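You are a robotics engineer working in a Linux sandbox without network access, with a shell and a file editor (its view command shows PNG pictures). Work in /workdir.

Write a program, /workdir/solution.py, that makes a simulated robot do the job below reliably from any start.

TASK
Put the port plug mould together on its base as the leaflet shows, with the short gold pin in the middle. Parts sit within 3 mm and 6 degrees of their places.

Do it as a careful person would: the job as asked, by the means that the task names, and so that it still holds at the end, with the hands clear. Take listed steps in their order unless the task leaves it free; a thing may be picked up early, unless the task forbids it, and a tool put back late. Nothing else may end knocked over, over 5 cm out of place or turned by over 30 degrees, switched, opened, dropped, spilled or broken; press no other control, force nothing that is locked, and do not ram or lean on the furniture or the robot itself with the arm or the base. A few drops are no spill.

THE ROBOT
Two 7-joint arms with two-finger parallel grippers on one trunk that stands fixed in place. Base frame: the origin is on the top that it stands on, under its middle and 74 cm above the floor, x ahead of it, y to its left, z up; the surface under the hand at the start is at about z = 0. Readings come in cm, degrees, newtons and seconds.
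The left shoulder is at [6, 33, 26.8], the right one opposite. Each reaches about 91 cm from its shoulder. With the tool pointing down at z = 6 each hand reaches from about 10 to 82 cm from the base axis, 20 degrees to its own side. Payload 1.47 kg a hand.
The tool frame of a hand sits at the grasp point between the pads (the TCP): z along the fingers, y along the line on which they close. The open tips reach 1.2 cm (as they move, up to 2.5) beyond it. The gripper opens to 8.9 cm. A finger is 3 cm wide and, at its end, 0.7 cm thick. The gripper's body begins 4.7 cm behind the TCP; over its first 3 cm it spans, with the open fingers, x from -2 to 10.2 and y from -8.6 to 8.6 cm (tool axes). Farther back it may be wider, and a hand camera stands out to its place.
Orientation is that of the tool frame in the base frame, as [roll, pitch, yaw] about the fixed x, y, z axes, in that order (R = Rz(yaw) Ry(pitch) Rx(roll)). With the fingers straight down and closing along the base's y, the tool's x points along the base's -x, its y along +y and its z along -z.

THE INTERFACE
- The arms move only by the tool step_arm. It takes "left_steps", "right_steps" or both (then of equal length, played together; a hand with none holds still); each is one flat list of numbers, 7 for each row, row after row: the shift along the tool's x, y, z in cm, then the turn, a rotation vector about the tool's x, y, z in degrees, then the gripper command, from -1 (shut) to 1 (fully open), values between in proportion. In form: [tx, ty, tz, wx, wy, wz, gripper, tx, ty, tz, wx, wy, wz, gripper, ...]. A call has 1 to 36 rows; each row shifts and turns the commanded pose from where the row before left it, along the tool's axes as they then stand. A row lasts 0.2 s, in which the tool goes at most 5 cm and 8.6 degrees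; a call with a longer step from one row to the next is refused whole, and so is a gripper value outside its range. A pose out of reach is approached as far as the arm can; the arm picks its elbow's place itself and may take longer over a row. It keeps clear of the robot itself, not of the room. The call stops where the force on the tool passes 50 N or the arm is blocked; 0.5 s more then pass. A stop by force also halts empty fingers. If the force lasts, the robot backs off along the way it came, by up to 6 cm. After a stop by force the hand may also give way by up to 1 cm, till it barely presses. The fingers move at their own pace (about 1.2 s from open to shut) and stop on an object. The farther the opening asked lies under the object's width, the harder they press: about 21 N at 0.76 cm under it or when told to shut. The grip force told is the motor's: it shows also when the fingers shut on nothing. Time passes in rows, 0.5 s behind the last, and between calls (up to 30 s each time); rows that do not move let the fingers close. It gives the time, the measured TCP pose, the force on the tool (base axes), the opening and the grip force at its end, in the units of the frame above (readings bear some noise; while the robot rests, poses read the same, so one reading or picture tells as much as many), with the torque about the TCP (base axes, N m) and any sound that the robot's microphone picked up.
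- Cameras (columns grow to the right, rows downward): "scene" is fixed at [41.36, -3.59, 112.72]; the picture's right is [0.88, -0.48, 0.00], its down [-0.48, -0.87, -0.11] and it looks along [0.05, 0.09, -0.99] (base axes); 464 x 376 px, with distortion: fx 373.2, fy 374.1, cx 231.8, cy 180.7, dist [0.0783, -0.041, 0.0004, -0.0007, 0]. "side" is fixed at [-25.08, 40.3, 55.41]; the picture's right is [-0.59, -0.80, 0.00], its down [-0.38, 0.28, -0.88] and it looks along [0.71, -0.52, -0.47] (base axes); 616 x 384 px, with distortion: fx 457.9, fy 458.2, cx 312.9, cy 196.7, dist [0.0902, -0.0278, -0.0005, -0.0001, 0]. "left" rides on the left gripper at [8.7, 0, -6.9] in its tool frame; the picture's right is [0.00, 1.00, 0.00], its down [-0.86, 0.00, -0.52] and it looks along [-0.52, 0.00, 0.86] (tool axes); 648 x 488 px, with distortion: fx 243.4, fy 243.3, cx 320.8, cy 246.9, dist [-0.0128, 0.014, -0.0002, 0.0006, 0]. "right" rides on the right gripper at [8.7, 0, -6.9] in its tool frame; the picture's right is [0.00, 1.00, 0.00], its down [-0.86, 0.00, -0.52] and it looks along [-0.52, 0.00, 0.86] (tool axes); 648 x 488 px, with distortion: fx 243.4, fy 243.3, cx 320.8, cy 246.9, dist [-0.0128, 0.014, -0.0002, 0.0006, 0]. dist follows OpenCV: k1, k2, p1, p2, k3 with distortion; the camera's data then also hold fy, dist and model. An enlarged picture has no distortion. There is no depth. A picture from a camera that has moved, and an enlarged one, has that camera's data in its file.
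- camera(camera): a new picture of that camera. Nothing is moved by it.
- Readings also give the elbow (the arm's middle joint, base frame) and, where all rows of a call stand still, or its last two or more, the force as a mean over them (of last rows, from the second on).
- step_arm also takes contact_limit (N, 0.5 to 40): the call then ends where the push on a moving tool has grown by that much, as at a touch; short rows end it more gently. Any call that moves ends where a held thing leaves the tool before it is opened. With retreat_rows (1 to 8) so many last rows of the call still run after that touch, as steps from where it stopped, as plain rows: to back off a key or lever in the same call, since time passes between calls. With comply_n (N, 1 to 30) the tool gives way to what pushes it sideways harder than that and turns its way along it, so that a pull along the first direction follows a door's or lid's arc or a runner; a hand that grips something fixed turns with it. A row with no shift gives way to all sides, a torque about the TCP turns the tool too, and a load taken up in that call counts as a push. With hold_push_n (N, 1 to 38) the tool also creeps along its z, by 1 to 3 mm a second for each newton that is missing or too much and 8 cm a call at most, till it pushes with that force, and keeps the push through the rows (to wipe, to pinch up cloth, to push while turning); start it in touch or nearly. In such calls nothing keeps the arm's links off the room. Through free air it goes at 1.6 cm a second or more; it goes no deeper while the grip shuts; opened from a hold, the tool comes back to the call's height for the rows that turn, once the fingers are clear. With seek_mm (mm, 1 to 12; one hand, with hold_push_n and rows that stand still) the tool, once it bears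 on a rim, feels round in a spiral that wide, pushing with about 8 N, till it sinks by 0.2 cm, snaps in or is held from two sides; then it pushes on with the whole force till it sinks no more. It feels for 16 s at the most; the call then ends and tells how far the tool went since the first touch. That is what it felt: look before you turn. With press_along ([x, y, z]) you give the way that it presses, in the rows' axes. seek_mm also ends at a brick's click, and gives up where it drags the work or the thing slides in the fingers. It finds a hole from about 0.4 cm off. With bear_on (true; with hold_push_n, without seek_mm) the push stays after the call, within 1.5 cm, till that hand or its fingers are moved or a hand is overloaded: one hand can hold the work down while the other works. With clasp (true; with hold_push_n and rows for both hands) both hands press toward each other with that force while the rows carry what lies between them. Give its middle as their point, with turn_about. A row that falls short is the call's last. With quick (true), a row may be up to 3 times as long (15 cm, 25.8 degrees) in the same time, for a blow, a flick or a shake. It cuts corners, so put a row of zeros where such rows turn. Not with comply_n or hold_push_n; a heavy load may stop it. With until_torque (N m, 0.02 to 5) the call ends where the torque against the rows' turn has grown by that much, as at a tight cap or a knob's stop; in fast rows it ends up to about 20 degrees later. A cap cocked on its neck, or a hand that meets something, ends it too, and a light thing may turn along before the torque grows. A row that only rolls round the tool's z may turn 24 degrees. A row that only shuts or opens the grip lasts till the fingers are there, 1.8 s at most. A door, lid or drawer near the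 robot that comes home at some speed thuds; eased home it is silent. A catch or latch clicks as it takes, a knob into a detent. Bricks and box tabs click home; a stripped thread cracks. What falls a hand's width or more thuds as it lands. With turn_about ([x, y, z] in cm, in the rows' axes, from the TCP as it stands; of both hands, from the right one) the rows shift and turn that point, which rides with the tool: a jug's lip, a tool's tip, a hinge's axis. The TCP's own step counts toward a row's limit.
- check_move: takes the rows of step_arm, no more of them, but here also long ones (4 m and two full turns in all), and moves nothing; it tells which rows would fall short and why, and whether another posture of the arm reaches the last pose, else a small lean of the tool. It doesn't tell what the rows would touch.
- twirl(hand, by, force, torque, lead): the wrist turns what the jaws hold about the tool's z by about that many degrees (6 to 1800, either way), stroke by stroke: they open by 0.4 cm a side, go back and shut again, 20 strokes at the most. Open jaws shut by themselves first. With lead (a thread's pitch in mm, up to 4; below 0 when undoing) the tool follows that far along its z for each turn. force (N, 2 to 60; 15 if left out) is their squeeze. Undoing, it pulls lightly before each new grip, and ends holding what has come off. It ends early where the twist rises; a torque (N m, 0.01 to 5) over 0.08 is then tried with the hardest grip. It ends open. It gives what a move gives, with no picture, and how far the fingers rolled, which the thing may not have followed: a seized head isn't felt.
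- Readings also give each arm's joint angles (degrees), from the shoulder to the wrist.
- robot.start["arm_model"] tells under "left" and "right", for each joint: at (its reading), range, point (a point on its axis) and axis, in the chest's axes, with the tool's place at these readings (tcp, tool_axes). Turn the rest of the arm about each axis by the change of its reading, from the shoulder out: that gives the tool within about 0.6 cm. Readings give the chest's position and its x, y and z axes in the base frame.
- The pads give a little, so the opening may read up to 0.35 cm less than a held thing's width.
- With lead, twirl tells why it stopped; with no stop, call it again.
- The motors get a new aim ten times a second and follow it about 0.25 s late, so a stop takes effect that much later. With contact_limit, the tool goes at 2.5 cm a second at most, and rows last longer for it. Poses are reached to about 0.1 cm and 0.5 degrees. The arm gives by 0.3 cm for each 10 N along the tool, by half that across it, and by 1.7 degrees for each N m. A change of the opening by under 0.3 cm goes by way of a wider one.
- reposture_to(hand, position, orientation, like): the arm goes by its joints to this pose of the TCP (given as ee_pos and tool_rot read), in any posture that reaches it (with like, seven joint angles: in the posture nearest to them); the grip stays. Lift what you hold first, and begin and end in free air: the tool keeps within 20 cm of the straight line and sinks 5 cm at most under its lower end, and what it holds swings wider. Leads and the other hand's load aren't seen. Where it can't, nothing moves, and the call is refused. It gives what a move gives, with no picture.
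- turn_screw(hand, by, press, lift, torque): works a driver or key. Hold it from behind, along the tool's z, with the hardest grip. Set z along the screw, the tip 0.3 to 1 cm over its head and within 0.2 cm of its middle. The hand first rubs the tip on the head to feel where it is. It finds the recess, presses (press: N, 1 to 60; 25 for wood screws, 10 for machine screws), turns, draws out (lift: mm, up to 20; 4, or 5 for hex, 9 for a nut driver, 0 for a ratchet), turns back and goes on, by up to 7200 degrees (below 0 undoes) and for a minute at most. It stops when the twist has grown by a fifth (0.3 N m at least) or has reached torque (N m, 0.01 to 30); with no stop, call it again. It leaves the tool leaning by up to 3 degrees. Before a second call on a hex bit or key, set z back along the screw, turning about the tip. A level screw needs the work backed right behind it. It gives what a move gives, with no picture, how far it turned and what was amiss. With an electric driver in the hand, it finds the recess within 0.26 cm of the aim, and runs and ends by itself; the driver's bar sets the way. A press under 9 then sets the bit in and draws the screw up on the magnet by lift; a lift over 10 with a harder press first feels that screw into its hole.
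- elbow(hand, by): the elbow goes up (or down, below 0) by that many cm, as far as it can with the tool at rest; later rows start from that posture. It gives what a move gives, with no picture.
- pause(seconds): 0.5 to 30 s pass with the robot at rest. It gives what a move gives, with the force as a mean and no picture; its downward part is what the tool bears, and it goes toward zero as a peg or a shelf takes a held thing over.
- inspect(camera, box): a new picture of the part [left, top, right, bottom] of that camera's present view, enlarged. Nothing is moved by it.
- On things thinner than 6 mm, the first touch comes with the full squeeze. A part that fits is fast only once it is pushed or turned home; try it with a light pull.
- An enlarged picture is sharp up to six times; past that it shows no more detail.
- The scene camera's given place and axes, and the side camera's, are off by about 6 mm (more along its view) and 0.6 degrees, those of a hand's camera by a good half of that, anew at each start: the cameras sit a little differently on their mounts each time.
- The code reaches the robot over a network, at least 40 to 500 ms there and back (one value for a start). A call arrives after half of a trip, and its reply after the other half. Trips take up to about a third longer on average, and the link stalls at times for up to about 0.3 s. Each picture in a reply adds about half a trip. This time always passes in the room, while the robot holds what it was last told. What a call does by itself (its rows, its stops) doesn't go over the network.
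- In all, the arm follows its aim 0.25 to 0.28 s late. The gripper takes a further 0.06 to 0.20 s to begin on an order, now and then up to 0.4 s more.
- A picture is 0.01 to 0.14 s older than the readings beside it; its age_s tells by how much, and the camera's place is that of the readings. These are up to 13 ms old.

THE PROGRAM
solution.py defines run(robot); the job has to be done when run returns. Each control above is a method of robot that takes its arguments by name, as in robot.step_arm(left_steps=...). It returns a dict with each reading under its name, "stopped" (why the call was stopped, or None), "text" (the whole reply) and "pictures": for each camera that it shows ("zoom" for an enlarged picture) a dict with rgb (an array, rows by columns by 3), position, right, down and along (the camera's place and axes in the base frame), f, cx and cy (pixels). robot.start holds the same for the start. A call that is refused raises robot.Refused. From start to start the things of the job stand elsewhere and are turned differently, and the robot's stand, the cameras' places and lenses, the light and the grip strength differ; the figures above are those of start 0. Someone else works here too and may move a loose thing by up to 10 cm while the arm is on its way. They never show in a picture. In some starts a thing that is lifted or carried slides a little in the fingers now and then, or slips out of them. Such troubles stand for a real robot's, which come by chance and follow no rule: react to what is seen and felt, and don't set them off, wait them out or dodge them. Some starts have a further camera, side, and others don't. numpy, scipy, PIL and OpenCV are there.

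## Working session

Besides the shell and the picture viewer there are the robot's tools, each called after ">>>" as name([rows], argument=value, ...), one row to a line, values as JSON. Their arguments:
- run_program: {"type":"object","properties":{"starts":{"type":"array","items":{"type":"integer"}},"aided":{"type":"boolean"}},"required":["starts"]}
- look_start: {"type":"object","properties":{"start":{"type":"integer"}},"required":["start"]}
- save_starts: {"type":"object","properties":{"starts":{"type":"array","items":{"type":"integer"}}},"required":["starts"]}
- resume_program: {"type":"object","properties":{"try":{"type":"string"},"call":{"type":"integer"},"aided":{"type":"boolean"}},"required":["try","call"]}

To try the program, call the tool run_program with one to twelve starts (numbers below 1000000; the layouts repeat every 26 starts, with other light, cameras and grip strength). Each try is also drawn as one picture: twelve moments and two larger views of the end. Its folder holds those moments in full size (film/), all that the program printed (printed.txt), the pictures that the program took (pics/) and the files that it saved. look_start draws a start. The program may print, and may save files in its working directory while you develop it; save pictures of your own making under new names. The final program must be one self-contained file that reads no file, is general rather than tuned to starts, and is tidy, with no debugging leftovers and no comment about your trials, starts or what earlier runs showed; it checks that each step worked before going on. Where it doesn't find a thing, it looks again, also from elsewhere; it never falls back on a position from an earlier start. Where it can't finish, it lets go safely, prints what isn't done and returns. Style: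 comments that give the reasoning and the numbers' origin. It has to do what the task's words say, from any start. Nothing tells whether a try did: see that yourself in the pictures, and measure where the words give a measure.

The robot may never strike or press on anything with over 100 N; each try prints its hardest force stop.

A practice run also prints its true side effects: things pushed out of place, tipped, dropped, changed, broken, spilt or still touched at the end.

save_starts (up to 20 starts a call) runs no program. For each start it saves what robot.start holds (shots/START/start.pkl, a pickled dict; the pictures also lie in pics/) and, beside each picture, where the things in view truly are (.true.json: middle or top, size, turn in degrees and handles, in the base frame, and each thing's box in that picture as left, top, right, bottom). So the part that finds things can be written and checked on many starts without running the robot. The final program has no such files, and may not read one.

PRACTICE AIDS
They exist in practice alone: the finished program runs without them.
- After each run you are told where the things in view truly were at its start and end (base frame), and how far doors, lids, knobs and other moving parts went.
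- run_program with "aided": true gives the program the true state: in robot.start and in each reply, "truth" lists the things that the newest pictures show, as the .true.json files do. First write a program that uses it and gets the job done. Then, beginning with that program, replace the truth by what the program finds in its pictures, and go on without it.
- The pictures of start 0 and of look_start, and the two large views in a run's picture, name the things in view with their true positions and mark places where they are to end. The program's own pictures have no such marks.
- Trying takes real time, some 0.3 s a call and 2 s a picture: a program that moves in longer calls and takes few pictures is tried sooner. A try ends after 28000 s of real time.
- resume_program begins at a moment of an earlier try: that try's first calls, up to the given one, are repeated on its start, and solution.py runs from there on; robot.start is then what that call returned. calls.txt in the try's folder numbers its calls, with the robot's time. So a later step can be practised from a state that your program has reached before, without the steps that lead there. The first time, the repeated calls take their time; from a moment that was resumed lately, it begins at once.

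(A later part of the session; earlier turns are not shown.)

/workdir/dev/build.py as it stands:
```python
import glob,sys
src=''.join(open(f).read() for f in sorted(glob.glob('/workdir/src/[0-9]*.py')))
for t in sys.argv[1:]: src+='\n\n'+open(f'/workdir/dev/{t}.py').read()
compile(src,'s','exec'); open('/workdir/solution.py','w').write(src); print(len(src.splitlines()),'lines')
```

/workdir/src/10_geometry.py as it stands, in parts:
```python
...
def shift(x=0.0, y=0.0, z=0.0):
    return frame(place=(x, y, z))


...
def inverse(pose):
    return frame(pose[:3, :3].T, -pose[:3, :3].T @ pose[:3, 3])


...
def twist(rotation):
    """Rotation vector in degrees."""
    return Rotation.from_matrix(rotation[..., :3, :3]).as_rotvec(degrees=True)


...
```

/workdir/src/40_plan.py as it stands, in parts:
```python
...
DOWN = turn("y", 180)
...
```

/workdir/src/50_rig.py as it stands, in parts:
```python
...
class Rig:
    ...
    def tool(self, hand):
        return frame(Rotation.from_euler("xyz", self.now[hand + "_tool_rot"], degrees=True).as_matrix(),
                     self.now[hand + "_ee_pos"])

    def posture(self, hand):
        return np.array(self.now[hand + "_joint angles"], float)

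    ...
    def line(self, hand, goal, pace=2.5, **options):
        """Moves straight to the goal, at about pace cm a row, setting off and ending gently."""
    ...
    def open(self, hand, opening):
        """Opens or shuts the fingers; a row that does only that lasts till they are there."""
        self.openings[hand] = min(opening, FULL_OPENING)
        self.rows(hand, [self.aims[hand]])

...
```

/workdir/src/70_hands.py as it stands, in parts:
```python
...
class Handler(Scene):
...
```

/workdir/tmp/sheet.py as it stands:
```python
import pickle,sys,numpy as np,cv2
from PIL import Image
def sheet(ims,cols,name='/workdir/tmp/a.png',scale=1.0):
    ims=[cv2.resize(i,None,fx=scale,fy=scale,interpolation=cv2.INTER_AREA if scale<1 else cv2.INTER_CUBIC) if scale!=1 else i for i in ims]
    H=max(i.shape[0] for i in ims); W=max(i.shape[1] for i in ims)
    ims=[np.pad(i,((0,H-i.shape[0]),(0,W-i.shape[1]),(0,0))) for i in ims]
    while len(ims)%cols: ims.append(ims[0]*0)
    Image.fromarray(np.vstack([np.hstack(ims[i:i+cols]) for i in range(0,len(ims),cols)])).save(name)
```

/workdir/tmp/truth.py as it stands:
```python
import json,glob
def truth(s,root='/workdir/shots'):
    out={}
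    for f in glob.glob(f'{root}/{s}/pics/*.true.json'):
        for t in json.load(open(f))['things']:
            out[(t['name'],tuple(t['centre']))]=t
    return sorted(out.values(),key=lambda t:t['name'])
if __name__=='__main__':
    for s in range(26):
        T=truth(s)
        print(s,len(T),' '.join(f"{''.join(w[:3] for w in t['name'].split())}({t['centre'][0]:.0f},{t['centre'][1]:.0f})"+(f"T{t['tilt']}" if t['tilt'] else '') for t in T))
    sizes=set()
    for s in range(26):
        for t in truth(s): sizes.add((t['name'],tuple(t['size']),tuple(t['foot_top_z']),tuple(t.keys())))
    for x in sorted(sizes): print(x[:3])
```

```bash
cd /workdir && grep -n "=== step" runs/008_start16/log.txt | head -3; awk '/=== step/{f=1} f' runs/008_start16/log.txt | grep -v "joints allow" | cut -c1-230 | head -120
```

```text
115:[110 t89 c18] === step ejector plate left 0 (71.10,25.77,-0.00 yaw119.1 lean0.0)
228:[158 t162 c20] === step gold pin left 0 (31.24,-0.26,2.60 yaw29.7 lean0.0)
313:[238 t217 c27] === step gold pin right 0 (31.24,-0.26,2.60 yaw29.7 lean0.0)
[110 t89 c18] === step ejector plate left 0 (71.10,25.77,-0.00 yaw119.1 lean0.0)
[111 t91 c18] rows l n1  (45.26,22.49,59.12 yaw-15.1 lean10.0) off [0.01 0.01 0.01] [ 0.01  0.   -0.11] F [-0.2, 0.4, 0.0] w 7.06 q [ 30   0 -15  55   0 115   0] 
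[112 t94 c18] swing r x1 (47.25,-2.36,37.02 yaw53.3 lean7.7) off [ 0.04 -0.02 -0.02] q [ 27  15  10  74   2  98 -16] dq [0 0 0 0 0 0 0] F [0.0, 0.4, 0.1] w 8.88 
[113 t95 c18] swing r x1 (45.24,-22.64,59.16 yaw14.8 lean10.2) off [ 0.   -0.15  0.05] q [ 15   0  -1  55   0 115   0] dq [ 0  0 -1  0  0  0  0] F [0.0, -0.8, -0.8] w 8.88 
[114 t97 c18] swing l x1 (71.08,25.79,16.78 yaw-60.9 lean0.1) off [-0.02  0.02 -0.11] q [  6  40   1  69   0  70 -54] dq [0 0 1 0 0 0 0] F [0.6, 0.2, 0.3] w 7.06 
[115 t97 c18] fit core_plate [115] (54.77,15.88,0.00 yaw52.5 lean0.0) d [-0.   -0.04  0.  ] [-0.    0.    0.04] share 0.93 n244
[115 t97 c19] fit ejector_plate [115] (71.05,25.74,-0.00 yaw119.0 lean0.0) d [-0.05 -0.04  0.  ] [ 0.    0.   -0.08] share 0.96 n208
[115 t97 c19] fit retainer_plate [115] (61.45,48.96,-0.00 yaw82.1 lean0.0) d [ 0.09 -0.04 -0.  ] [0.   0.   0.02] share 0.95 n163
[116 t97 c19] fit ejector_plate [116] (71.05,25.73,-0.00 yaw119.1 lean0.0) d [-0.05 -0.04 -0.  ] [-0.  0. -0.] share 0.97 n208
[117 t104 c19] rows l n9 {'contact_limit': 4} (71.08,25.83,4.03 yaw-60.9 lean0.1) off [ 0.03  0.1  -0.02] [-0.04 -0.14  0.02] F [-0.9, -0.2, -0.5] w 7.06 q [  6  48   1  77  -1  54 -54] 
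[118 t105 c19] rows l n1 {'contact_limit': 4} (71.04,25.66,4.06 yaw-60.9 lean0.1) off [ 0.02  0.02 -0.01] [-0.08 -0.27  0.04] F [0.0, -0.3, -0.8] w 7.06 q [  6  48   1  77  -1  54 -54] 
[119 t106 c19] rows l n1 {'contact_limit': 4} (70.96,25.75,4.01 yaw-60.9 lean0.3) off [-0.07  0.04 -0.05] [ 0.   -0.    0.06] F [0.0, 0.1, 0.9] w 7.06 q [  6  49   1  77  -1  55 -54] 
[120 t107 c19] rows l n1 {'contact_limit': 4} (71.12,25.76,4.14 yaw-60.9 lean0.2) off [0.01 0.07 0.04] [-0.01  0.22  0.08] F [-1.4, -0.6, 0.0] w 7.06 q [  6  49   1  76  -1  55 -54] 
[121 t107 c19] fit ejector_plate [121] (71.05,25.76,-0.00 yaw119.1 lean0.0) d [ 0.    0.03 -0.  ] [-0.   -0.   -0.03] share 0.95 n208
[122 t109 c19] rows l n1 {'contact_limit': 4} (70.97,25.77,2.34 yaw-60.9 lean0.1) off [-0.08  0.01 -0.05] [0.04 0.14 0.05] F [0.1, -0.6, -0.4] w 7.06 q [  6  50   1  77  -1  53 -54] 
[123 t110 c19] rows l n1 {'contact_limit': 4} (71.10,25.78,2.42 yaw-60.9 lean0.1) off [-0.03  0.02 -0.02] [0.08 0.27 0.09] F [0.3, -0.1, -0.5] w 7.06 q [  6  50   1  77  -1  53 -54] 
[124 t111 c19] rows l n1 {'contact_limit': 4} (71.01,25.68,2.42 yaw-60.9 lean0.1) off [-0.07 -0.06  0.01] [0.12 0.41 0.14] F [0.5, -0.3, -0.3] w 7.06 q [  6  50   1  77  -1  53 -54] 
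[125 t112 c19] rows l n1 {'contact_limit': 4} (71.08,25.83,2.37 yaw-60.9 lean0.5) off [-0.05  0.   -0.02] [-0.27  0.08  0.18] F [0.5, 0.0, 0.2] w 7.06 q [  5  50   1  77  -1  52 -54] 
[126 t112 c19] fit ejector_plate [126] (71.02,25.77,-0.00 yaw119.1 lean0.0) d [-0.03  0.01 -0.  ] [-0.   -0.    0.04] share 0.89 n208
[127 t114 c19] rows l n1  (71.13,25.86,2.45 yaw-60.9 lean0.5) off [0.   0.03 0.06] [-0.09 -0.05  0.19] F [-0.7, 0.0, 1.0] w 5.61 q [  5  50   1  78  -1  52 -54] 
[127 t114 c19] gripped ejector plate 5.61 27.5
[128 t116 c19] rows l n3  (71.12,25.81,3.36 yaw-60.9 lean0.5) off [-0.01 -0.02 -0.03] [-0.09 -0.05  0.19] F [0.3, -0.7, -2.0] w 5.61 q [  5  49   1  77  -1  53 -54] 
[129 t118 c19] rows l n9  (71.10,25.89,16.87 yaw-60.9 lean0.5) off [-0.03  0.06 -0.02] [-0.09 -0.05  0.19] F [0.6, 0.4, -1.4] w 5.61 q [  5  40   2  70  -1  70 -54] 
[130 t118 c19] weight ejector plate [0.2, -0.3, -1.9] [0.02, 0.03, -0.02]
[131 t118 c19] fit ejector_plate [131] (71.23,25.89,14.45 yaw119.0 lean0.2) d [0.11 0.02 0.03] [ 0.17 -0.01 -0.07] share 0.88 n197
[131 t118 c19] hold [ 0.04 -0.1   2.42] [-0.21 -0.55  0.08]
[132 t124 c19] swing l x1 (34.62,14.00,16.95 yaw44.9 lean0.7) off [-0.   -0.    0.03] q [ 32 -20   2 147   0  53  79] dq [-2  0  2  0  1  0 -1] F [0.4, -0.5, -2.5] w 5.61 
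[133 t124 c19] fit ejector_plate [133] (34.72,14.14,14.43 yaw-135.2 lean0.2) d [ 0.12  0.01 -0.09] [-0.06 -0.06 -0.03] share 0.82 n189
[133 t124 c19] hold [ 0.14 -0.02  2.52] [-0.3  -0.55  0.11]
[134 t127 c19] rows l n6 {'contact_limit': 4} (34.37,13.95,10.33 yaw44.9 lean0.7) off [-0.13 -0.04 -0.09] [-0.03 -0.25 -0.15] F [0.0, -0.2, -1.6] w 5.61 q [ 32 -12   2 153   0  39  79] 
[135 t128 c19] rows l n1 {'contact_limit': 4} (34.61,14.09,10.50 yaw45.2 lean0.6) off [-0.03  0.06 -0.  ] [-0.06  0.07  0.01] F [0.2, -0.3, -1.1] w 5.61 q [ 32 -12   2 152   0  40  79] 
[136 t129 c19] rows l n1 {'contact_limit': 4} (34.51,13.94,10.39 yaw45.1 lean0.6) off [-0.02  0.01 -0.03] [-0.02  0.18  0.07] F [-0.5, 0.2, -1.7] w 5.61 q [ 32 -12   2 152   0  40  79] 
[137 t130 c19] rows l n1 {'contact_limit': 4} (34.48,13.96,10.43 yaw45.1 lean0.6) off [-0.04 -0.02 -0.01] [-0.05  0.36  0.13] F [0.4, 0.2, -1.8] w 5.61 q [ 32 -12   2 152   0  40  79] 
[138 t130 c19] fit base [138] (34.69,14.23,0.10 yaw-135.0 lean0.0) d [ 0.09  0.1  -0.  ] [-0.    0.    0.06] share 0.67 n238
[139 t130 c20] fit ejector_plate [139] (34.54,14.10,7.98 yaw-135.0 lean0.2) d [-0.02 -0.    0.06] [ 0.02 -0.01  0.03] share 0.87 n188
[139 t130 c20] hold [ 0.12 -0.03  2.46] [-0.28 -0.52  0.08]
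[140 t132 c20] rows l n1 {'contact_limit': 4} (34.60,14.03,8.92 yaw45.1 lean0.6) off [-0.01 -0.06  0.07] [-0.01  0.17  0.03] F [-0.2, 0.0, -2.2] w 5.61 q [ 31 -10   2 153   0  37  79] 
[141 t133 c20] rows l n1 {'contact_limit': 4} (34.67,14.08,8.79 yaw45.1 lean0.6) off [ 0.04 -0.07  0.  ] [-0.01  0.34  0.06] F [0.1, 0.4, -1.3] w 5.61 q [ 31  -9   2 153   0  36  79] 
[142 t134 c20] rows l n1 {'contact_limit': 4} (34.58,14.16,8.86 yaw45.1 lean0.9) off [0.01 0.   0.01] [-0.09 -0.27  0.08] F [0.1, 0.8, -0.7] w 5.61 q [ 31 -10   3 154  -1  36  80] 
[143 t135 c20] rows l n1 {'contact_limit': 4} (34.61,14.03,8.84 yaw45.1 lean0.6) off [ 0.01 -0.06 -0.01] [-0.09 -0.1   0.11] F [0.6, -0.7, -0.8] w 5.61 q [ 31 -10   2 153   0  37  79] 
[144 t135 c20] fit base [144] (34.70,14.23,0.08 yaw-135.0 lean0.0) d [ 0.02  0.01 -0.02] [-0.  0.  0.] share 0.78 n201
[145 t136 c20] rows l n1 {'contact_limit': 4} (34.68,14.11,8.86 yaw45.1 lean0.6) off [0.05 0.01 0.01] [-0.01  0.17  0.03] F [0.7, -1.0, -2.1] w 5.61 q [ 31 -10   2 153   0  37  79] 
[146 t137 c20] rows l n1 {'contact_limit': 4} (34.67,14.10,8.86 yaw45.1 lean0.6) off [0.09 0.02 0.01] [-0.01  0.34  0.05] F [0.3, -0.2, -1.8] w 5.61 q [ 31 -10   2 153   0  37  79] 
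[147 t138 c20] rows l n1 {'contact_limit': 4} (34.62,14.14,8.83 yaw45.1 lean0.9) off [ 0.08  0.06 -0.01] [-0.02 -0.2   0.07] F [-0.9, -0.4, -1.4] w 5.61 q [ 31 -10   3 154  -1  36  80] 
[148 t139 c20] rows l n1 {'contact_limit': 4} (34.65,14.09,8.88 yaw45.1 lean0.6) off [0.1  0.06 0.01] [-0.02 -0.03  0.1 ] F [0.4, 0.6, -1.2] w 5.61 q [ 31 -10   2 153   0  37  79] 
[149 t144 c20] rows l n27 {'contact_limit': 4} (34.56,14.09,5.52 yaw45.0 lean0.6) off [0.03 0.05 1.88] [-0.03  0.14  0.03] F [2.0, -1.4, -2.2] w 5.61 q [ 31  -4   3 155  -1  29  79] stopped in row 20 (left hand): the force on the 
[149 t144 c20] lowered ejector plate (0.06,-0.05,2.99 yaw-0.1 lean0.2) want 1.6 stopped in row 20 (left hand): the force on the tool changed by as much as was asked; the commanded pose now lies on the row's line, as far along as t
[151 t151 c20] rows l n3 {'hold_push_n': 8, 'seek_mm': 3, 'press_along': [-0.0069812602979615525, 0.006981090169572768, 0.9999512620046522]} (34.56,14.00,3.97 yaw44.6 lean0.8) off [ 0.   -0.09 -1.55] [ 0.21 -0.21 -0.4 ] F [0.8, 0.
[151 t151 c20] time: 150.8
left_ee_pos: [34.56, 14.0, 3.97]
left_tool_rot: [-179.6, -0.7, 44.6]
left_force: [0.8, 0.2, 0.4]
left_mean force: [0.56, -0.75, 5.23]
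left_torque: [0.08, -0.05, -0.02]
left_gripper_width: 5.61
left_gripper_force: 27.6
left_joint angles: [30.7, -0.6, 3.1, 154.8, -1.7, 26.1, 79.9]
left_elbow: [9.91, 29.92, 56.41]
right_ee_pos: [45.22, -22.52, 59.12]
right_tool_rot: [-179.7, -10.0, 15.0]
right_force: [1.9, -0.4, -0.2]
right_mean force: [-0.1, 0.0, 0.0]
right_torque: [0.02, 0.02, 0.0]
right_gripper_width: 8.88
right_gripper_force: 0.1
right_joint angles: [15.2, -0.1, -0.5, 55.1, 0.3, 115.0, -0.1]
right_elbow: [11.17, -31.79, 55.94]
the left tool went since the first touch: [0.0, -0.09, -0.07]
chest position: [-0.01, -0.01, 26.8]
chest axes: [[1.0, 0.0, 0.0], [0.0, 1.0, 0.0], [0.0, 0.0, 1.0]]
stopped in row 3 (left hand): it sank and bears again, or is held from two sides; the commanded pose is now the measured one
[152 t152 c20] rows l n2 {'contact_limit': 4} (34.54,14.02,3.99 yaw44.6 lean0.9) off [-0.09 -0.08  0.34] [ 0.28  0.03 -0.47] F [-0.4, -0.6, -1.7] w 5.61 q [ 31  -1   3 155  -2  26  80] stopped in row 2 (left hand): the force on th
[152 t152 c20] lowered ejector plate (0.11,-0.02,1.46 yaw-0.5 lean0.3) want 1.6 stopped in row 2 (left hand): the force on the tool changed by as much as was asked; the commanded pose now lies on the row's line, as far along as th
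[153 t153 c20] rows l n1  (34.57,13.99,4.01 yaw45.0 lean0.9) off [ 0.03 -0.03  0.02] [-0.   0.   0.4] F [0.4, -0.3, 0.3] w 6.39 q [ 31  -1   3 155  -2  26  80] 
[154 t159 c20] rows l n9 {'contact_limit': 4} (34.62,14.00,16.72 yaw45.1 lean0.9) off [ 0.08 -0.02 -0.06] [0.  0.  0.5] F [0.5, 0.7, 0.1] w 6.39 q [ 30 -20   4 147   0  53  78] 
[155 t160 c20] rows l n1 {'contact_limit': 4} (34.55,14.05,16.81 yaw44.6 lean0.9) off [ 0.09  0.01 -0.04] [0.  0.  0.5] F [0.5, -0.8, 0.0] w 6.39 q [ 30 -20   3 147   0  53  78] 
[156 t161 c20] rows l n1 {'contact_limit': 4} (34.55,14.05,16.80 yaw44.6 lean0.9) off [ 0.1   0.04 -0.02] [0.  0.  0.5] F [-0.5, 0.0, 0.7] w 6.39 q [ 30 -20   3 147   0  53  78] 
[157 t162 c20] rows l n1 {'contact_limit': 4} (34.49,13.97,16.80 yaw44.5 lean0.9) off [ 0.05 -0.01 -0.01] [-0.   0.   0.4] F [0.2, -0.3, -0.5] w 6.39 q [ 31 -20   4 147   0  53  78] 
[158 t162 c20] fit ejector_plate [158] (34.69,14.19,1.56 yaw-135.4 lean0.0) d [ 0.07  0.02 -0.04] [-0.   -0.   -0.39] share 0.92 n180
[158 t162 c20] seated ejector plate (0.04,0.02,1.48 yaw-0.4 lean0.0) 0.9166666666666666
[158 t162 c20] === step gold pin left 0 (31.24,-0.26,2.60 yaw29.7 lean0.0)
[159 t164 c20] rows l n1  (34.50,13.98,16.80 yaw44.6 lean0.9) off [ 0.06  0.   -0.01] [0.  0.  0.5] F [-0.1, -0.5, -0.2] w 2.25 q [ 31 -20   4 147   0  53  78] 
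[160 t166 c20] swing l x1 (31.28,-0.11,20.72 yaw30.1 lean0.1) off [0.04 0.15 0.01] q [ 51  -9   2 130   0  58  82] dq [-2  0  2  0  0  0  0] F [-0.3, -0.5, 0.2] w 2.25 
[161 t166 c20] fit pin_rack [161] (29.23,-1.57,-0.00 yaw29.7 lean0.0) d [-0.04 -0.12  0.  ] [ 0.   -0.    0.04] share 0.87 n206
[161 t166 c20] fit sprue_bush [161] (43.42,6.93,-0.00 yaw0.0 lean0.0) d [-0.01 -0.11 -0.  ] [ 0. -0.  0.] share 0.87 n55
[162 t166 c20] fit sprue_bush [162] (43.44,6.95,-0.00 yaw-0.0 lean0.0) d [ 0.  -0.1  0. ] [-0.  0.  0.] share 0.95 n57
[162 t166 c21] fit core_insert [161] (25.33,5.46,-0.00 yaw0.0 lean0.0) d [ 0.09 -0.04 -0.  ] [0. 0. 0.] share 0.56 n50
[163 t166 c21] fit core_insert [163] (25.42,5.40,-0.00 yaw-0.0 lean0.0) d [ 0.08 -0.    0.  ] [-0. -0. -0.] share 0.52 n60
[163 t166 c21] fit spring [161] (21.65,8.84,-0.00 yaw-0.0 lean0.0) d [-0.04 -0.05  0.  ] [ 0. -0. -0.] share 0.52 n64
[164 t166 c21] fit spring [164] (21.67,8.80,-0.00 yaw-0.0 lean0.0) d [-0.02  0.02 -0.  ] [-0.  0.  0.] share 0.56 n64
[164 t166 c21] fit spring [161] (28.62,-14.77,0.00 yaw-0.0 lean0.0) d [ 0.06 -0.04  0.  ] [ 0.  0. -0.] share 0.67 n64
[164 t166 c21] fit gold_pin [161] (31.24,-0.38,2.60 yaw29.7 lean0.0) d [-0.   -0.12  0.  ] [ 0. -0. -0.] share 0.67 n48
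[164 t166 c21] fit ejector_pin [161] (35.09,1.78,2.60 yaw29.7 lean0.0) d [-0.04 -0.06  0.  ] [ 0. -0. -0.] share 0.82 n50
[164 t166 c21] fit ejector_pin [161] (27.30,-2.66,2.60 yaw29.7 lean0.0) d [-0.02 -0.03  0.  ] [ 0. -0.  0.] share 0.52 n50
[165 t166 c21] fit ejector_pin [165] (27.31,-2.65,2.60 yaw29.7 lean0.0) d [-0.02 -0.02  0.  ] [-0. -0. -0.] share 0.68 n50
[165 t166 c21] fit core_insert [161] (25.28,5.33,0.00 yaw0.0 lean0.0) d [ 0.04 -0.03 -0.  ] [0. 0. 0.] share 0.55 n49
[166 t166 c21] fit core_insert [166] (25.39,5.43,0.00 yaw-0.0 lean0.0) d [-0.05 -0.04 -0.  ] [-0. -0. -0.] share 0.56 n50
[166 t166 c21] SETBACK the sprue bush has been moved
[167 t170 c21] rows l n1  (31.25,-0.23,20.69 yaw30.1 lean0.1) off [ 0.01  0.03 -0.02] [-0.09 -0.05  0.1 ] F [0.3, 0.8, -0.5] w 2.25 q [ 51  -9   2 130   0  58  83] 
[168 t174 c21] swing l x1 (25.84,-7.44,30.92 yaw-124.7 lean10.0) off [ 0.01 -0.04 -0.  ] q [ 60  -1   8 104  -8  83 -55] dq [-8  0  8  0  0  0  0] F [-0.1, -0.7, 0.7] w 2.25 
[170 t174 c21] fit sprue_bush [170] (103.70,17.32,0.00 yaw0.0 lean0.0) d [ 0.13 -0.14  0.  ] [0. 0. 0.] share 0.06 n87
[171 t174 c21] fit sprue_bush [171] (68.60,63.70,0.00 yaw0.0 lean0.0) d [0. 0. 0.] [0. 0. 0.] share 0.00 n0
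[172 t174 c21] fit sprue_bush [172] (-1.38,28.22,0.00 yaw-0.0 lean0.0) d [-0.2   0.16  0.  ] [-0. -0. -0.] share 0.17 n84
[173 t174 c21] fit sprue_bush [173] (93.94,7.58,0.00 yaw0.0 lean0.0) d [ 0.06 -0.04  0.  ] [0. 0. 0.] share 0.00 n0
[174 t174 c22] fit sprue_bush [174] (15.35,42.58,-0.00 yaw-0.0 lean0.0) d [ 0.05 -0.09 -0.  ] [ 0.  0. -0.] share 0.10 n86
[175 t174 c22] fit core_insert [175] (16.34,4.96,-0.00 yaw-0.0 lean0.0) d [-0.01 -0.01 -0.  ] [-0. -0. -0.] share 0.57 n74
[176 t174 c22] fit core_insert [176] (24.73,4.12,0.00 yaw0.0 lean0.0) d [0.11 0.17 0.  ] [ 0. -0.  0.] share 0.28 n74
[177 t174 c22] fit spring [177] (21.65,8.77,-0.00 yaw0.0 lean0.0) d [ 0.05 -0.   -0.  ] [-0.  0.  0.] share 0.67 n64
[178 t174 c22] fit ejector_pin [178] (23.52,-5.17,2.60 yaw29.7 lean0.0) d [0. 0. 0.] [0. 0. 0.] share 0.00 n0
[179 t174 c22] fit ejector_pin [179] (27.28,-2.76,2.60 yaw29.7 lean0.0) d [-0.04 -0.03  0.  ] [0. 0. 0.] share 0.66 n50
[180 t181 c22] swing l x1 (35.02,-2.83,30.92 yaw10.8 lean10.0) off [-0.01  0.02 -0.  ] q [ 46   1   0 102   8  83  56] dq [0 0 0 0 0 0 0] F [-0.9, -0.7, 0.0] w 2.25 
[182 t181 c22] fit sprue_bush [182] (0.43,-9.43,0.00 yaw0.0 lean0.0) d [-0.06 -0.07  0.  ] [0. 0. 0.] share 0.20 n83
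[183 t181 c22] fit sprue_bush [183] (11.66,-18.07,0.00 yaw0.0 lean0.0) d [-0.1  -0.03  0.  ] [ 0. -0.  0.] share 0.16 n82
[184 t181 c23] fit sprue_bush [184] (12.73,41.26,0.00 yaw0.0 lean0.0) d [-0.17  0.1   0.  ] [-0. -0.  0.] share 0.05 n86
[185 t181 c23] fit sprue_bush [185] (34.93,-50.68,0.00 yaw0.0 lean0.0) d [0. 0. 0.] [0. 0. 0.] share 0.00 n0
[186 t181 c23] fit sprue_bush [186] (12.16,-21.49,-0.00 yaw-0.0 lean0.0) d [-0.19  0.07 -0.  ] [-0. -0. -0.] share 0.15 n81
[187 t181 c23] fit sprue_bush [187] (27.02,-55.51,-0.00 yaw0.0 lean0.0) d [-0.09  0.09 -0.  ] [-0. -0.  0.] share 0.15 n86
[188 t181 c23] fit core_insert [188] (25.43,5.34,-0.00 yaw-0.0 lean0.0) d [ 0.11  0.14 -0.  ] [-0. -0. -0.] share 0.50 n74
[189 t181 c23] fit core_insert [189] (17.59,5.03,0.00 yaw-0.0 lean0.0) d [-0.26  0.02  0.  ] [ 0. -0. -0.] share 0.32 n74
[190 t181 c23] fit core_insert [190] (29.62,25.00,-0.00 yaw0.0 lean0.0) d [-0.03 -0.14 -0.  ] [ 0. -0.  0.] share 0.13 n54
```

View /workdir/runs/008_start16/film.png

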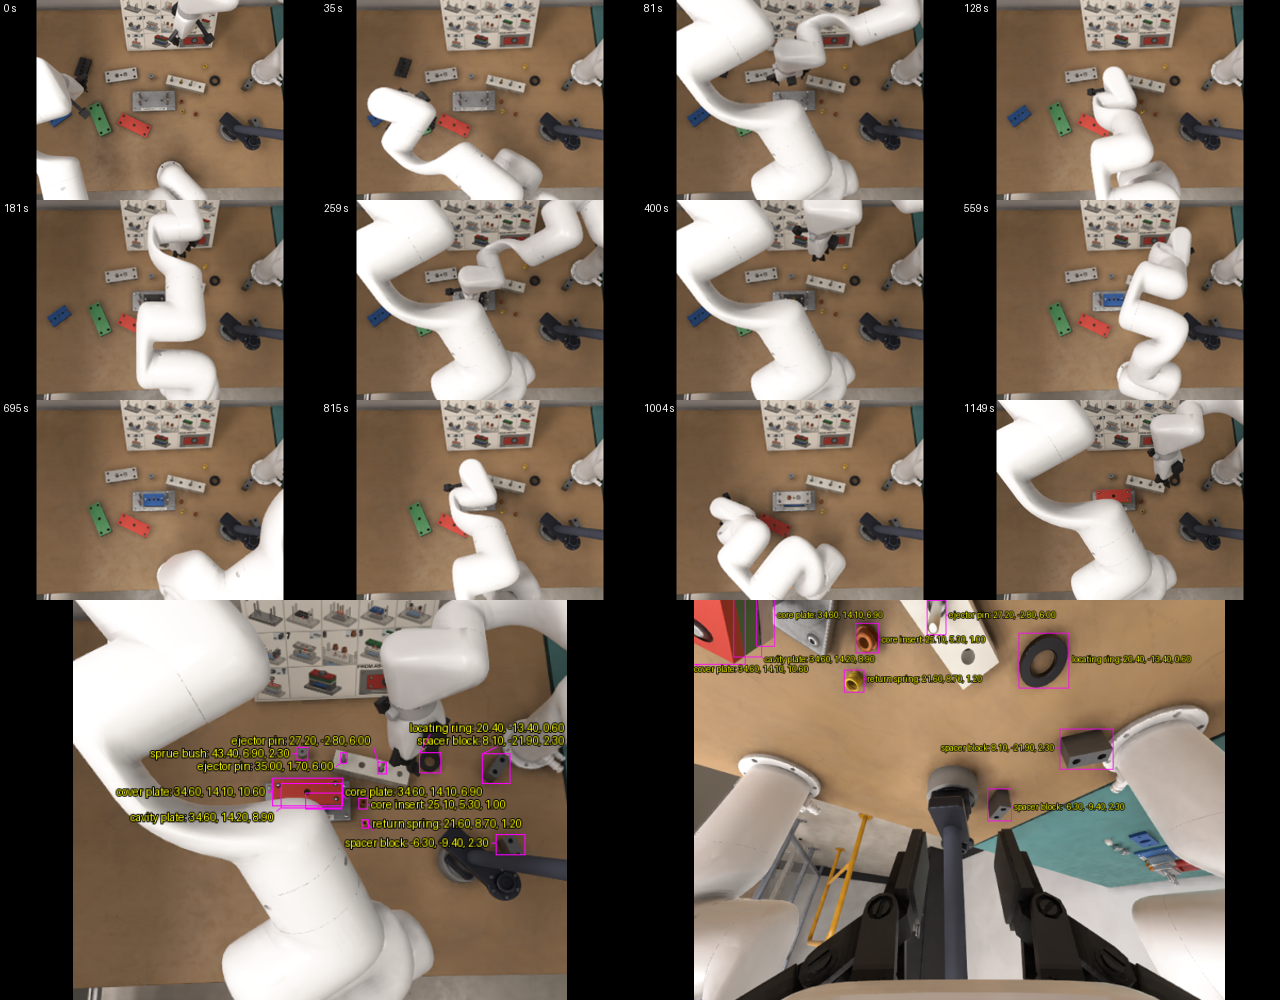

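```bash
cd /workdir && cat > dev/exp3.py <<'E'
def run(robot):
    s=Handler(robot); rig=s.rig; h='left'
    rig.line(h,shift(38,10,20)@DOWN)
    def show(tag):
        T=rig.tool(h); A=rig.aims[h]
        print(tag,'t',rig.now['time'],'aim',A[:3,3],'off',T[:3,3]-A[:3,3],twist(T@inverse(A)),rig.posture(h))
    show('start')
    for i in range(4): rig.now=robot.pause(seconds=0.5); show('pause')
    for d in [(0.05,0,0)]*4+[(-0.05,0,0)]*4+[(0,0.05,0)]*4+[(0,-0.05,0)]*4+[(0,0,0)]*2+[(0,0,-1),(0,0,1)]*3:
        rig.line(h,shift(*d)@rig.aims[h]); show(str(d))
        rig.now=robot.pause(seconds=1); show('   pause')
    for d in [(0.05,0,0)]*3+[(0,0,-1),(0,0,1)]*2:
        rig.line(h,shift(*d)@rig.aims[h],contact_limit=4); show('cl'+str(d))
        rig.now=robot.pause(seconds=1); show('   pause')
E
python3 dev/build.py debug exp3
```

```text
1519 lines
```

>>> run_program(starts=[16])

```text
start 16: the program ran to its end; ended at 91 s after 67 calls; force stops 0; side effects: none; picture: runs/009_start16/film.png
truly, at the start (base frame, cm): ejector plate middle [71.0, 25.7, 0.6], turned -61.0 degrees; retainer plate middle [61.3, 49.0, 0.5], turned 82.0 degrees; core plate middle [54.7, 15.8, 0.9], turned -127.0 degrees; cavity plate middle [46.6, 37.3, 1.1], turned 159.0 degrees; cover plate middle [33.3, 28.5, 0.6], turned -162.0 degrees; sprue puller middle [31.1, -0.5, 5.4], turned -150.0 degrees; spacer block middle [8.1, -21.9, 2.3], turned -170.0 degrees; ejector pin middle [35.0, 1.7, 6.0], turned -150.0 degrees; return spring middle [28.4, -15.2, 1.2], turned 122.0 degrees; core insert middle [25.1, 5.3, 1.0], turned -116.0 degrees; spacer block middle [-6.3, -9.4, 2.3], turned -112.0 degrees; ejector pin middle [27.2, -2.8, 6.0], turned -150.0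 degrees; return spring middle [21.6, 8.7, 1.2], turned 144.0 degrees; core insert middle [16.2, 5.1, 1.0], turned -158.0 degrees; sprue bush middle [43.4, 6.9, 2.3], turned 82.0 degrees; locating ring middle [20.4, -13.4, 0.6], turned 64.0 degrees
truly, at the end (base frame, cm): ejector plate middle [71.0, 25.7, 0.6], turned -61.0 degrees; retainer plate middle [61.3, 49.0, 0.5], turned 82.0 degrees; core plate middle [54.7, 15.8, 0.9], turned -127.0 degrees; cavity plate middle [46.6, 37.3, 1.1], turned 159.0 degrees; cover plate middle [33.3, 28.5, 0.6], turned -162.0 degrees; sprue puller middle [31.1, -0.5, 5.4], turned -150.0 degrees; spacer block middle [8.1, -21.9, 2.3], turned -170.0 degrees; ejector pin middle [35.0, 1.7, 6.0], turned -150.0 degrees; return spring middle [28.4, -15.2, 1.2], turned 122.0 degrees; core insert middle [25.1, 5.3, 1.0], turned -116.0 degrees; spacer block middle [-6.3, -9.4, 2.3], turned -112.0 degrees; ejector pin middle [27.2, -2.8, 6.0], turned -150.0 degrees; return spring middle [21.6, 8.7, 1.2], turned 144.0 degrees; core insert middle [16.2, 5.1, 1.0], turned -158.0 degrees; sprue bush middle [43.4, 6.9, 2.3], turned 82.0 degrees; locating ring middle [20.4, -13.4, 0.6], turned 64.0 degrees
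.6 aim [38. 10. 20.] off [0.05 0.02 0.01] [0. 0. 0.] [ 108.1  -32.6  -64.6  133.2  -32.2   65.8 -118.1]
   pause t 66.3 aim [38. 10. 20.] off [ 0.05  0.02 -0.01] [0. 0. 0.] [ 108.1  -32.5  -64.7  133.1  -32.2   65.9 -118.1]
(0, 0, -1) t 67.2 aim [38. 10. 19.] off [ 0.11  0.   -0.06] [0. 0. 0.] [ 108.8  -31.7  -66.3  134.1  -32.4   63.9 -118.2]
   pause t 68.9 aim [38. 10. 19.] off [ 0.11  0.   -0.04] [0. 0. 0.] [ 108.8  -31.8  -66.2  134.1  -32.4   63.9 -118.2]
(0, 0, 1) t 69.8 aim [38. 10. 20.] off [ 0.09  0.06 -0.09] [-0.1  0.   0. ] [ 108.7  -33.2  -65.2  133.2  -32.8   66.  -117.7]
   pause t 71.5 aim [38. 10. 20.] off [ 0.13  0.01 -0.05] [0. 0. 0.] [ 108.8  -33.   -65.3  133.   -32.8   66.1 -117.8]
cl(0.05, 0, 0) t 72.4 aim [38.05 10.   20.  ] off [ 0.08  0.01 -0.05] [0. 0. 0.] [ 108.8  -33.   -65.3  133.   -32.8   66.1 -117.8]
   pause t 74.1 aim [38.05 10.   20.  ] off [ 0.08  0.01 -0.05] [0. 0. 0.] [ 108.8  -33.   -65.3  133.   -32.8   66.1 -117.8]
cl(0.05, 0, 0) t 75.1 aim [38.1 10.  20. ] off [ 0.21  0.03 -0.06] [ 0.  -0.   0.1] [ 109.   -32.8  -65.6  132.8  -32.7   66.  -118. ]
   pause t 76.7 aim [38.1 10.  20. ] off [ 0.2   0.01 -0.05] [0. 0. 0.] [ 109.   -32.8  -65.6  132.8  -32.7   66.  -118. ]
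cl(0.05, 0, 0) t 77.6 aim [38.15 10.   20.  ] off [ 0.15  0.01 -0.05] [0. 0. 0.] [ 109.   -32.8  -65.6  132.8  -32.7   66.  -118. ]
   pause t 79.3 aim [38.15 10.   20.  ] off [ 0.15  0.01 -0.05] [0. 0. 0.] [ 109.   -32.8  -65.6  132.8  -32.7   66.  -118. ]
cl(0, 0, -1) t 80.4 aim [38.15 10.   19.  ] off [0.15 0.01 0.  ] [0. 0. 0.] [ 109.5  -32.2  -66.9  133.7  -33.    64.3 -118. ]
   pause t 82.1 aim [38.15 10.   19.  ] off [0.15 0.02 0.01] [0. 0. 0.] [ 109.5  -32.2  -66.9  133.8  -33.    64.3 -118. ]
cl(0, 0, 1) t 83.3 aim [38.15 10.   20.  ] off [ 0.08 -0.05 -0.05] [0. 0. 0.] [ 108.9  -32.6  -65.4  132.9  -32.5   65.9 -118. ]
   pause t 85.0 aim [38.15 10.   20.  ] off [ 0.09 -0.06 -0.06] [0. 0. 0.] [ 108.9  -32.6  -65.4  132.9  -32.5   65.9 -118. ]
cl(0, 0, -1) t 86.2 aim [38.15 10.   19.  ] off [ 0.11  0.05 -0.02] [0. 0. 0.] [ 109.2  -32.1  -66.7  133.9  -32.8   64.2 -118.1]
   pause t 87.9 aim [38.15 10.   19.  ] off [ 0.11  0.03 -0.01] [0. 0. 0.] [ 109.2  -32.1  -66.7  133.9  -32.8   64.2 -118.1]
cl(0, 0, 1) t 89.0 aim [38.15 10.   20.  ] off [ 0.02 -0.01  0.03] [0. 0. 0.] [ 108.5  -32.6  -65.1  132.9  -32.4   65.9 -118.1]
   pause t 90.7 aim [38.15 10.   20.  ] off [0.07 0.03 0.05] [0. 0. 0.] [ 108.5  -32.6  -65.1  132.8  -32.3   66.  -118.2]
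```

```bash
cd /workdir && head -48 runs/009_start16/printed.txt | cut -c1-150; python3 - <<'E'
exec(open('/workdir/dev/lib.py').read())
import json
r='runs/008_start16'
d=json.load(open(r+'/pics/000_left.json')); print(d.keys())
import glob
print(sorted(glob.glob(r+'/pics/13*'))[:8])
E
```

```text
start t 3.9 aim [38. 10. 20.] off [0.15 0.01 0.02] [ 0.1 -0.   0. ] [ 108.7  -32.8  -65.1  132.9  -32.6   66.2 -117.8]
pause t 5.0 aim [38. 10. 20.] off [0.12 0.06 0.02] [0. 0. 0.] [ 108.5  -33.   -65.   133.1  -32.7   66.2 -117.8]
pause t 6.2 aim [38. 10. 20.] off [0.12 0.06 0.02] [0. 0. 0.] [ 108.5  -33.   -65.   133.1  -32.7   66.2 -117.8]
pause t 7.5 aim [38. 10. 20.] off [0.12 0.06 0.02] [0. 0. 0.] [ 108.5  -33.   -65.   133.1  -32.7   66.2 -117.8]
pause t 8.7 aim [38. 10. 20.] off [0.12 0.06 0.02] [0. 0. 0.] [ 108.5  -33.   -65.   133.1  -32.7   66.2 -117.8]
(0.05, 0, 0) t 9.6 aim [38.05 10.   20.  ] off [0.07 0.06 0.02] [0. 0. 0.] [ 108.5  -33.   -65.   133.1  -32.7   66.2 -117.8]
   pause t 11.3 aim [38.05 10.   20.  ] off [0.07 0.06 0.02] [0. 0. 0.] [ 108.5  -33.   -65.   133.1  -32.7   66.2 -117.8]
(0.05, 0, 0) t 12.2 aim [38.1 10.  20. ] off [ 0.09 -0.01  0.01] [0. 0. 0.] [ 108.8  -32.8  -65.2  132.9  -32.6   66.1 -117.9]
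   pause t 13.9 aim [38.1 10.  20. ] off [ 0.09 -0.01  0.02] [0. 0. 0.] [ 108.8  -32.8  -65.2  132.9  -32.6   66.1 -117.9]
(0.05, 0, 0) t 14.8 aim [38.15 10.   20.  ] off [ 0.04 -0.01  0.02] [0. 0. 0.] [ 108.8  -32.8  -65.2  132.9  -32.6   66.1 -117.9]
   pause t 16.5 aim [38.15 10.   20.  ] off [ 0.04 -0.01  0.02] [0. 0. 0.] [ 108.8  -32.8  -65.2  132.9  -32.6   66.1 -117.9]
(0.05, 0, 0) t 17.6 aim [38.2 10.  20. ] off [0.15 0.   0.01] [0. 0. 0.] [ 109.   -32.7  -65.5  132.7  -32.5   66.  -118.1]
   pause t 19.2 aim [38.2 10.  20. ] off [0.14 0.   0.01] [0. 0. 0.] [ 108.9  -32.7  -65.5  132.7  -32.5   66.  -118.1]
(-0.05, 0, 0) t 20.1 aim [38.15 10.   20.  ] off [ 0.01 -0.02  0.  ] [0. 0. 0.] [ 108.7  -32.8  -65.2  132.9  -32.6   66.1 -117.9]
   pause t 22.0 aim [38.15 10.   20.  ] off [ 0.03 -0.01  0.  ] [0. 0. 0.] [ 108.7  -32.8  -65.2  132.9  -32.6   66.1 -117.9]
(-0.05, 0, 0) t 22.9 aim [38.1 10.  20. ] off [ 0.08 -0.01  0.  ] [0. 0. 0.] [ 108.7  -32.8  -65.2  132.9  -32.6   66.1 -117.9]
   pause t 24.6 aim [38.1 10.  20. ] off [ 0.08 -0.01  0.  ] [0. 0. 0.] [ 108.7  -32.8  -65.2  132.9  -32.6   66.1 -117.9]
(-0.05, 0, 0) t 25.5 aim [38.05 10.   20.  ] off [ 0.13 -0.01  0.  ] [0. 0. 0.] [ 108.7  -32.8  -65.2  132.9  -32.6   66.1 -117.9]
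   pause t 27.2 aim [38.05 10.   20.  ] off [ 0.13 -0.01  0.  ] [0. 0. 0.] [ 108.7  -32.8  -65.2  132.9  -32.6   66.1 -117.9]
(-0.05, 0, 0) t 28.1 aim [38. 10. 20.] off [ 0.02 -0.01  0.03] [0. 0. 0.] [ 108.5  -33.   -64.9  133.1  -32.6   66.1 -117.7]
   pause t 29.8 aim [38. 10. 20.] off [ 0.02 -0.01  0.02] [0. 0. 0.] [ 108.5  -32.9  -64.9  133.1  -32.6   66.1 -117.7]
(0, 0.05, 0) t 30.7 aim [38.   10.05 20.  ] off [ 0.02 -0.06  0.02] [0. 0. 0.] [ 108.5  -32.9  -64.9  133.1  -32.6   66.1 -117.7]
   pause t 32.4 aim [38.   10.05 20.  ] off [ 0.02 -0.06  0.02] [0. 0. 0.] [ 108.5  -32.9  -64.9  133.1  -32.6   66.1 -117.7]
(0, 0.05, 0) t 33.3 aim [38.  10.1 20. ] off [0.03 0.03 0.02] [0. 0. 0.] [ 108.2  -33.2  -64.7  133.3  -32.7   66.2 -117.8]
   pause t 35.0 aim [38.  10.1 20. ] off [0.03 0.02 0.01] [0. 0. 0.] [ 108.2  -33.1  -64.7  133.3  -32.7   66.2 -117.8]
(0, 0.05, 0) t 35.9 aim [38.   10.15 20.  ] off [ 0.03 -0.03  0.01] [0. 0. 0.] [ 108.2  -33.1  -64.7  133.3  -32.7   66.2 -117.8]
   pause t 37.6 aim [38.   10.15 20.  ] off [ 0.03 -0.03  0.01] [0. 0. 0.] [ 108.2  -33.1  -64.7  133.3  -32.7   66.2 -117.8]
(0, 0.05, 0) t 38.5 aim [38.  10.2 20. ] off [0.12 0.01 0.02] [0. 0. 0.] [ 108.2  -33.2  -64.8  133.2  -32.8   66.2 -117.9]
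   pause t 40.3 aim [38.  10.2 20. ] off [ 0.11 -0.    0.02] [0. 0. 0.] [ 108.2  -33.2  -64.8  133.2  -32.8   66.2 -117.9]
(0, -0.05, 0) t 41.2 aim [38.   10.15 20.  ] off [0.11 0.05 0.02] [0. 0. 0.] [ 108.2  -33.2  -64.8  133.2  -32.8   66.2 -117.9]
   pause t 42.9 aim [38.   10.15 20.  ] off [0.11 0.05 0.02] [0. 0. 0.] [ 108.2  -33.2  -64.8  133.2  -32.8   66.2 -117.9]
(0, -0.05, 0) t 43.8 aim [38.  10.1 20. ] off [0.11 0.1  0.02] [0. 0. 0.] [ 108.2  -33.2  -64.8  133.2  -32.8   66.2 -117.9]
   pause t 45.5 aim [38.  10.1 20. ] off [0.11 0.1  0.02] [0. 0. 0.] [ 108.2  -33.2  -64.8  133.2  -32.8   66.2 -117.9]
(0, -0.05, 0) t 46.3 aim [38.   10.05 20.  ] off [0.11 0.15 0.02] [0. 0. 0.] [ 108.2  -33.2  -64.8  133.2  -32.8   66.2 -117.9]
   pause t 48.0 aim [38.   10.05 20.  ] off [0.11 0.15 0.02] [0. 0. 0.] [ 108.2  -33.2  -64.8  133.2  -32.8   66.2 -117.9]
(0, -0.05, 0) t 48.9 aim [38. 10. 20.] off [0.09 0.04 0.  ] [0. 0. 0.] [ 108.5  -32.9  -64.9  133.1  -32.6   66.1 -117.8]
   pause t 50.6 aim [38. 10. 20.] off [ 0.07  0.03 -0.01] [0. 0. 0.] [ 108.5  -32.9  -64.9  133.1  -32.6   66.  -117.8]
(0, 0, 0) t 51.5 aim [38. 10. 20.] off [ 0.07  0.03 -0.01] [0. 0. 0.] [ 108.5  -32.9  -64.9  133.1  -32.6   66.  -117.8]
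   pause t 53.2 aim [38. 10. 20.] off [ 0.07  0.03 -0.01] [0. 0. 0.] [ 108.5  -32.9  -64.9  133.1  -32.6   66.  -117.8]
(0, 0, 0) t 54.2 aim [38. 10. 20.] off [ 0.07  0.03 -0.01] [0. 0. 0.] [ 108.5  -32.9  -64.9  133.1  -32.6   66.  -117.8]
   pause t 55.9 aim [38. 10. 20.] off [ 0.08  0.03 -0.01] [0. 0. 0.] [ 108.5  -32.9  -64.9  133.1  -32.6   66.  -117.8]
(0, 0, -1) t 56.8 aim [38. 10. 19.] off [ 0.1   0.04 -0.02] [ 0.1 -0.   0. ] [ 109.   -32.2  -66.4  134.1  -32.8   64.2 -117.9]
   pause t 58.5 aim [38. 10. 19.] off [0.1  0.04 0.  ] [0. 0. 0.] [ 109.   -32.2  -66.3  134.1  -32.9   64.2 -117.9]
(0, 0, 1) t 59.4 aim [38. 10. 20.] off [0.04 0.01 0.06] [-0.1  0.   0. ] [ 108.2  -32.8  -64.7  133.2  -32.4   66.  -117.9]
   pause t 61.0 aim [38. 10. 20.] off [0.04 0.01 0.04] [0. 0. 0.] [ 108.3  -32.7  -64.8  133.1  -32.4   66.  -117.9]
(0, 0, -1) t 62.0 aim [38. 10. 19.] off [ 0.08  0.03 -0.04] [ 0.1 -0.   0. ] [ 108.9  -32.   -66.3  134.1  -32.6   64.1 -118.1]
   pause t 63.6 aim [38. 10. 19.] off [ 0.08  0.02 -0.02] [0. 0. 0.] [ 108.9  -32.   -66.2  134.1  -32.7   64.1 -118. ]
(0, 0, 1) t 64.6 aim [38. 10. 20.] off [0.05 0.02 0.01] [0. 0. 0.] [ 108.1  -32.6  -64.6  133.2  -32.2   65.8 -118.1]
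dict_keys(['position', 'right', 'down', 'along', 'f', 'cx', 'cy', 'fy', 'dist', 'model', 'age_s'])
['runs/008_start16/pics/131_left.json', 'runs/008_start16/pics/131_left.png', 'runs/008_start16/pics/132_zoom.json', 'runs/008_start16/pics/132_zoom.png', 'runs/008_start16/pics/138_zoom.json', 'runs/008_start16/pics/138_zoom.png']
```

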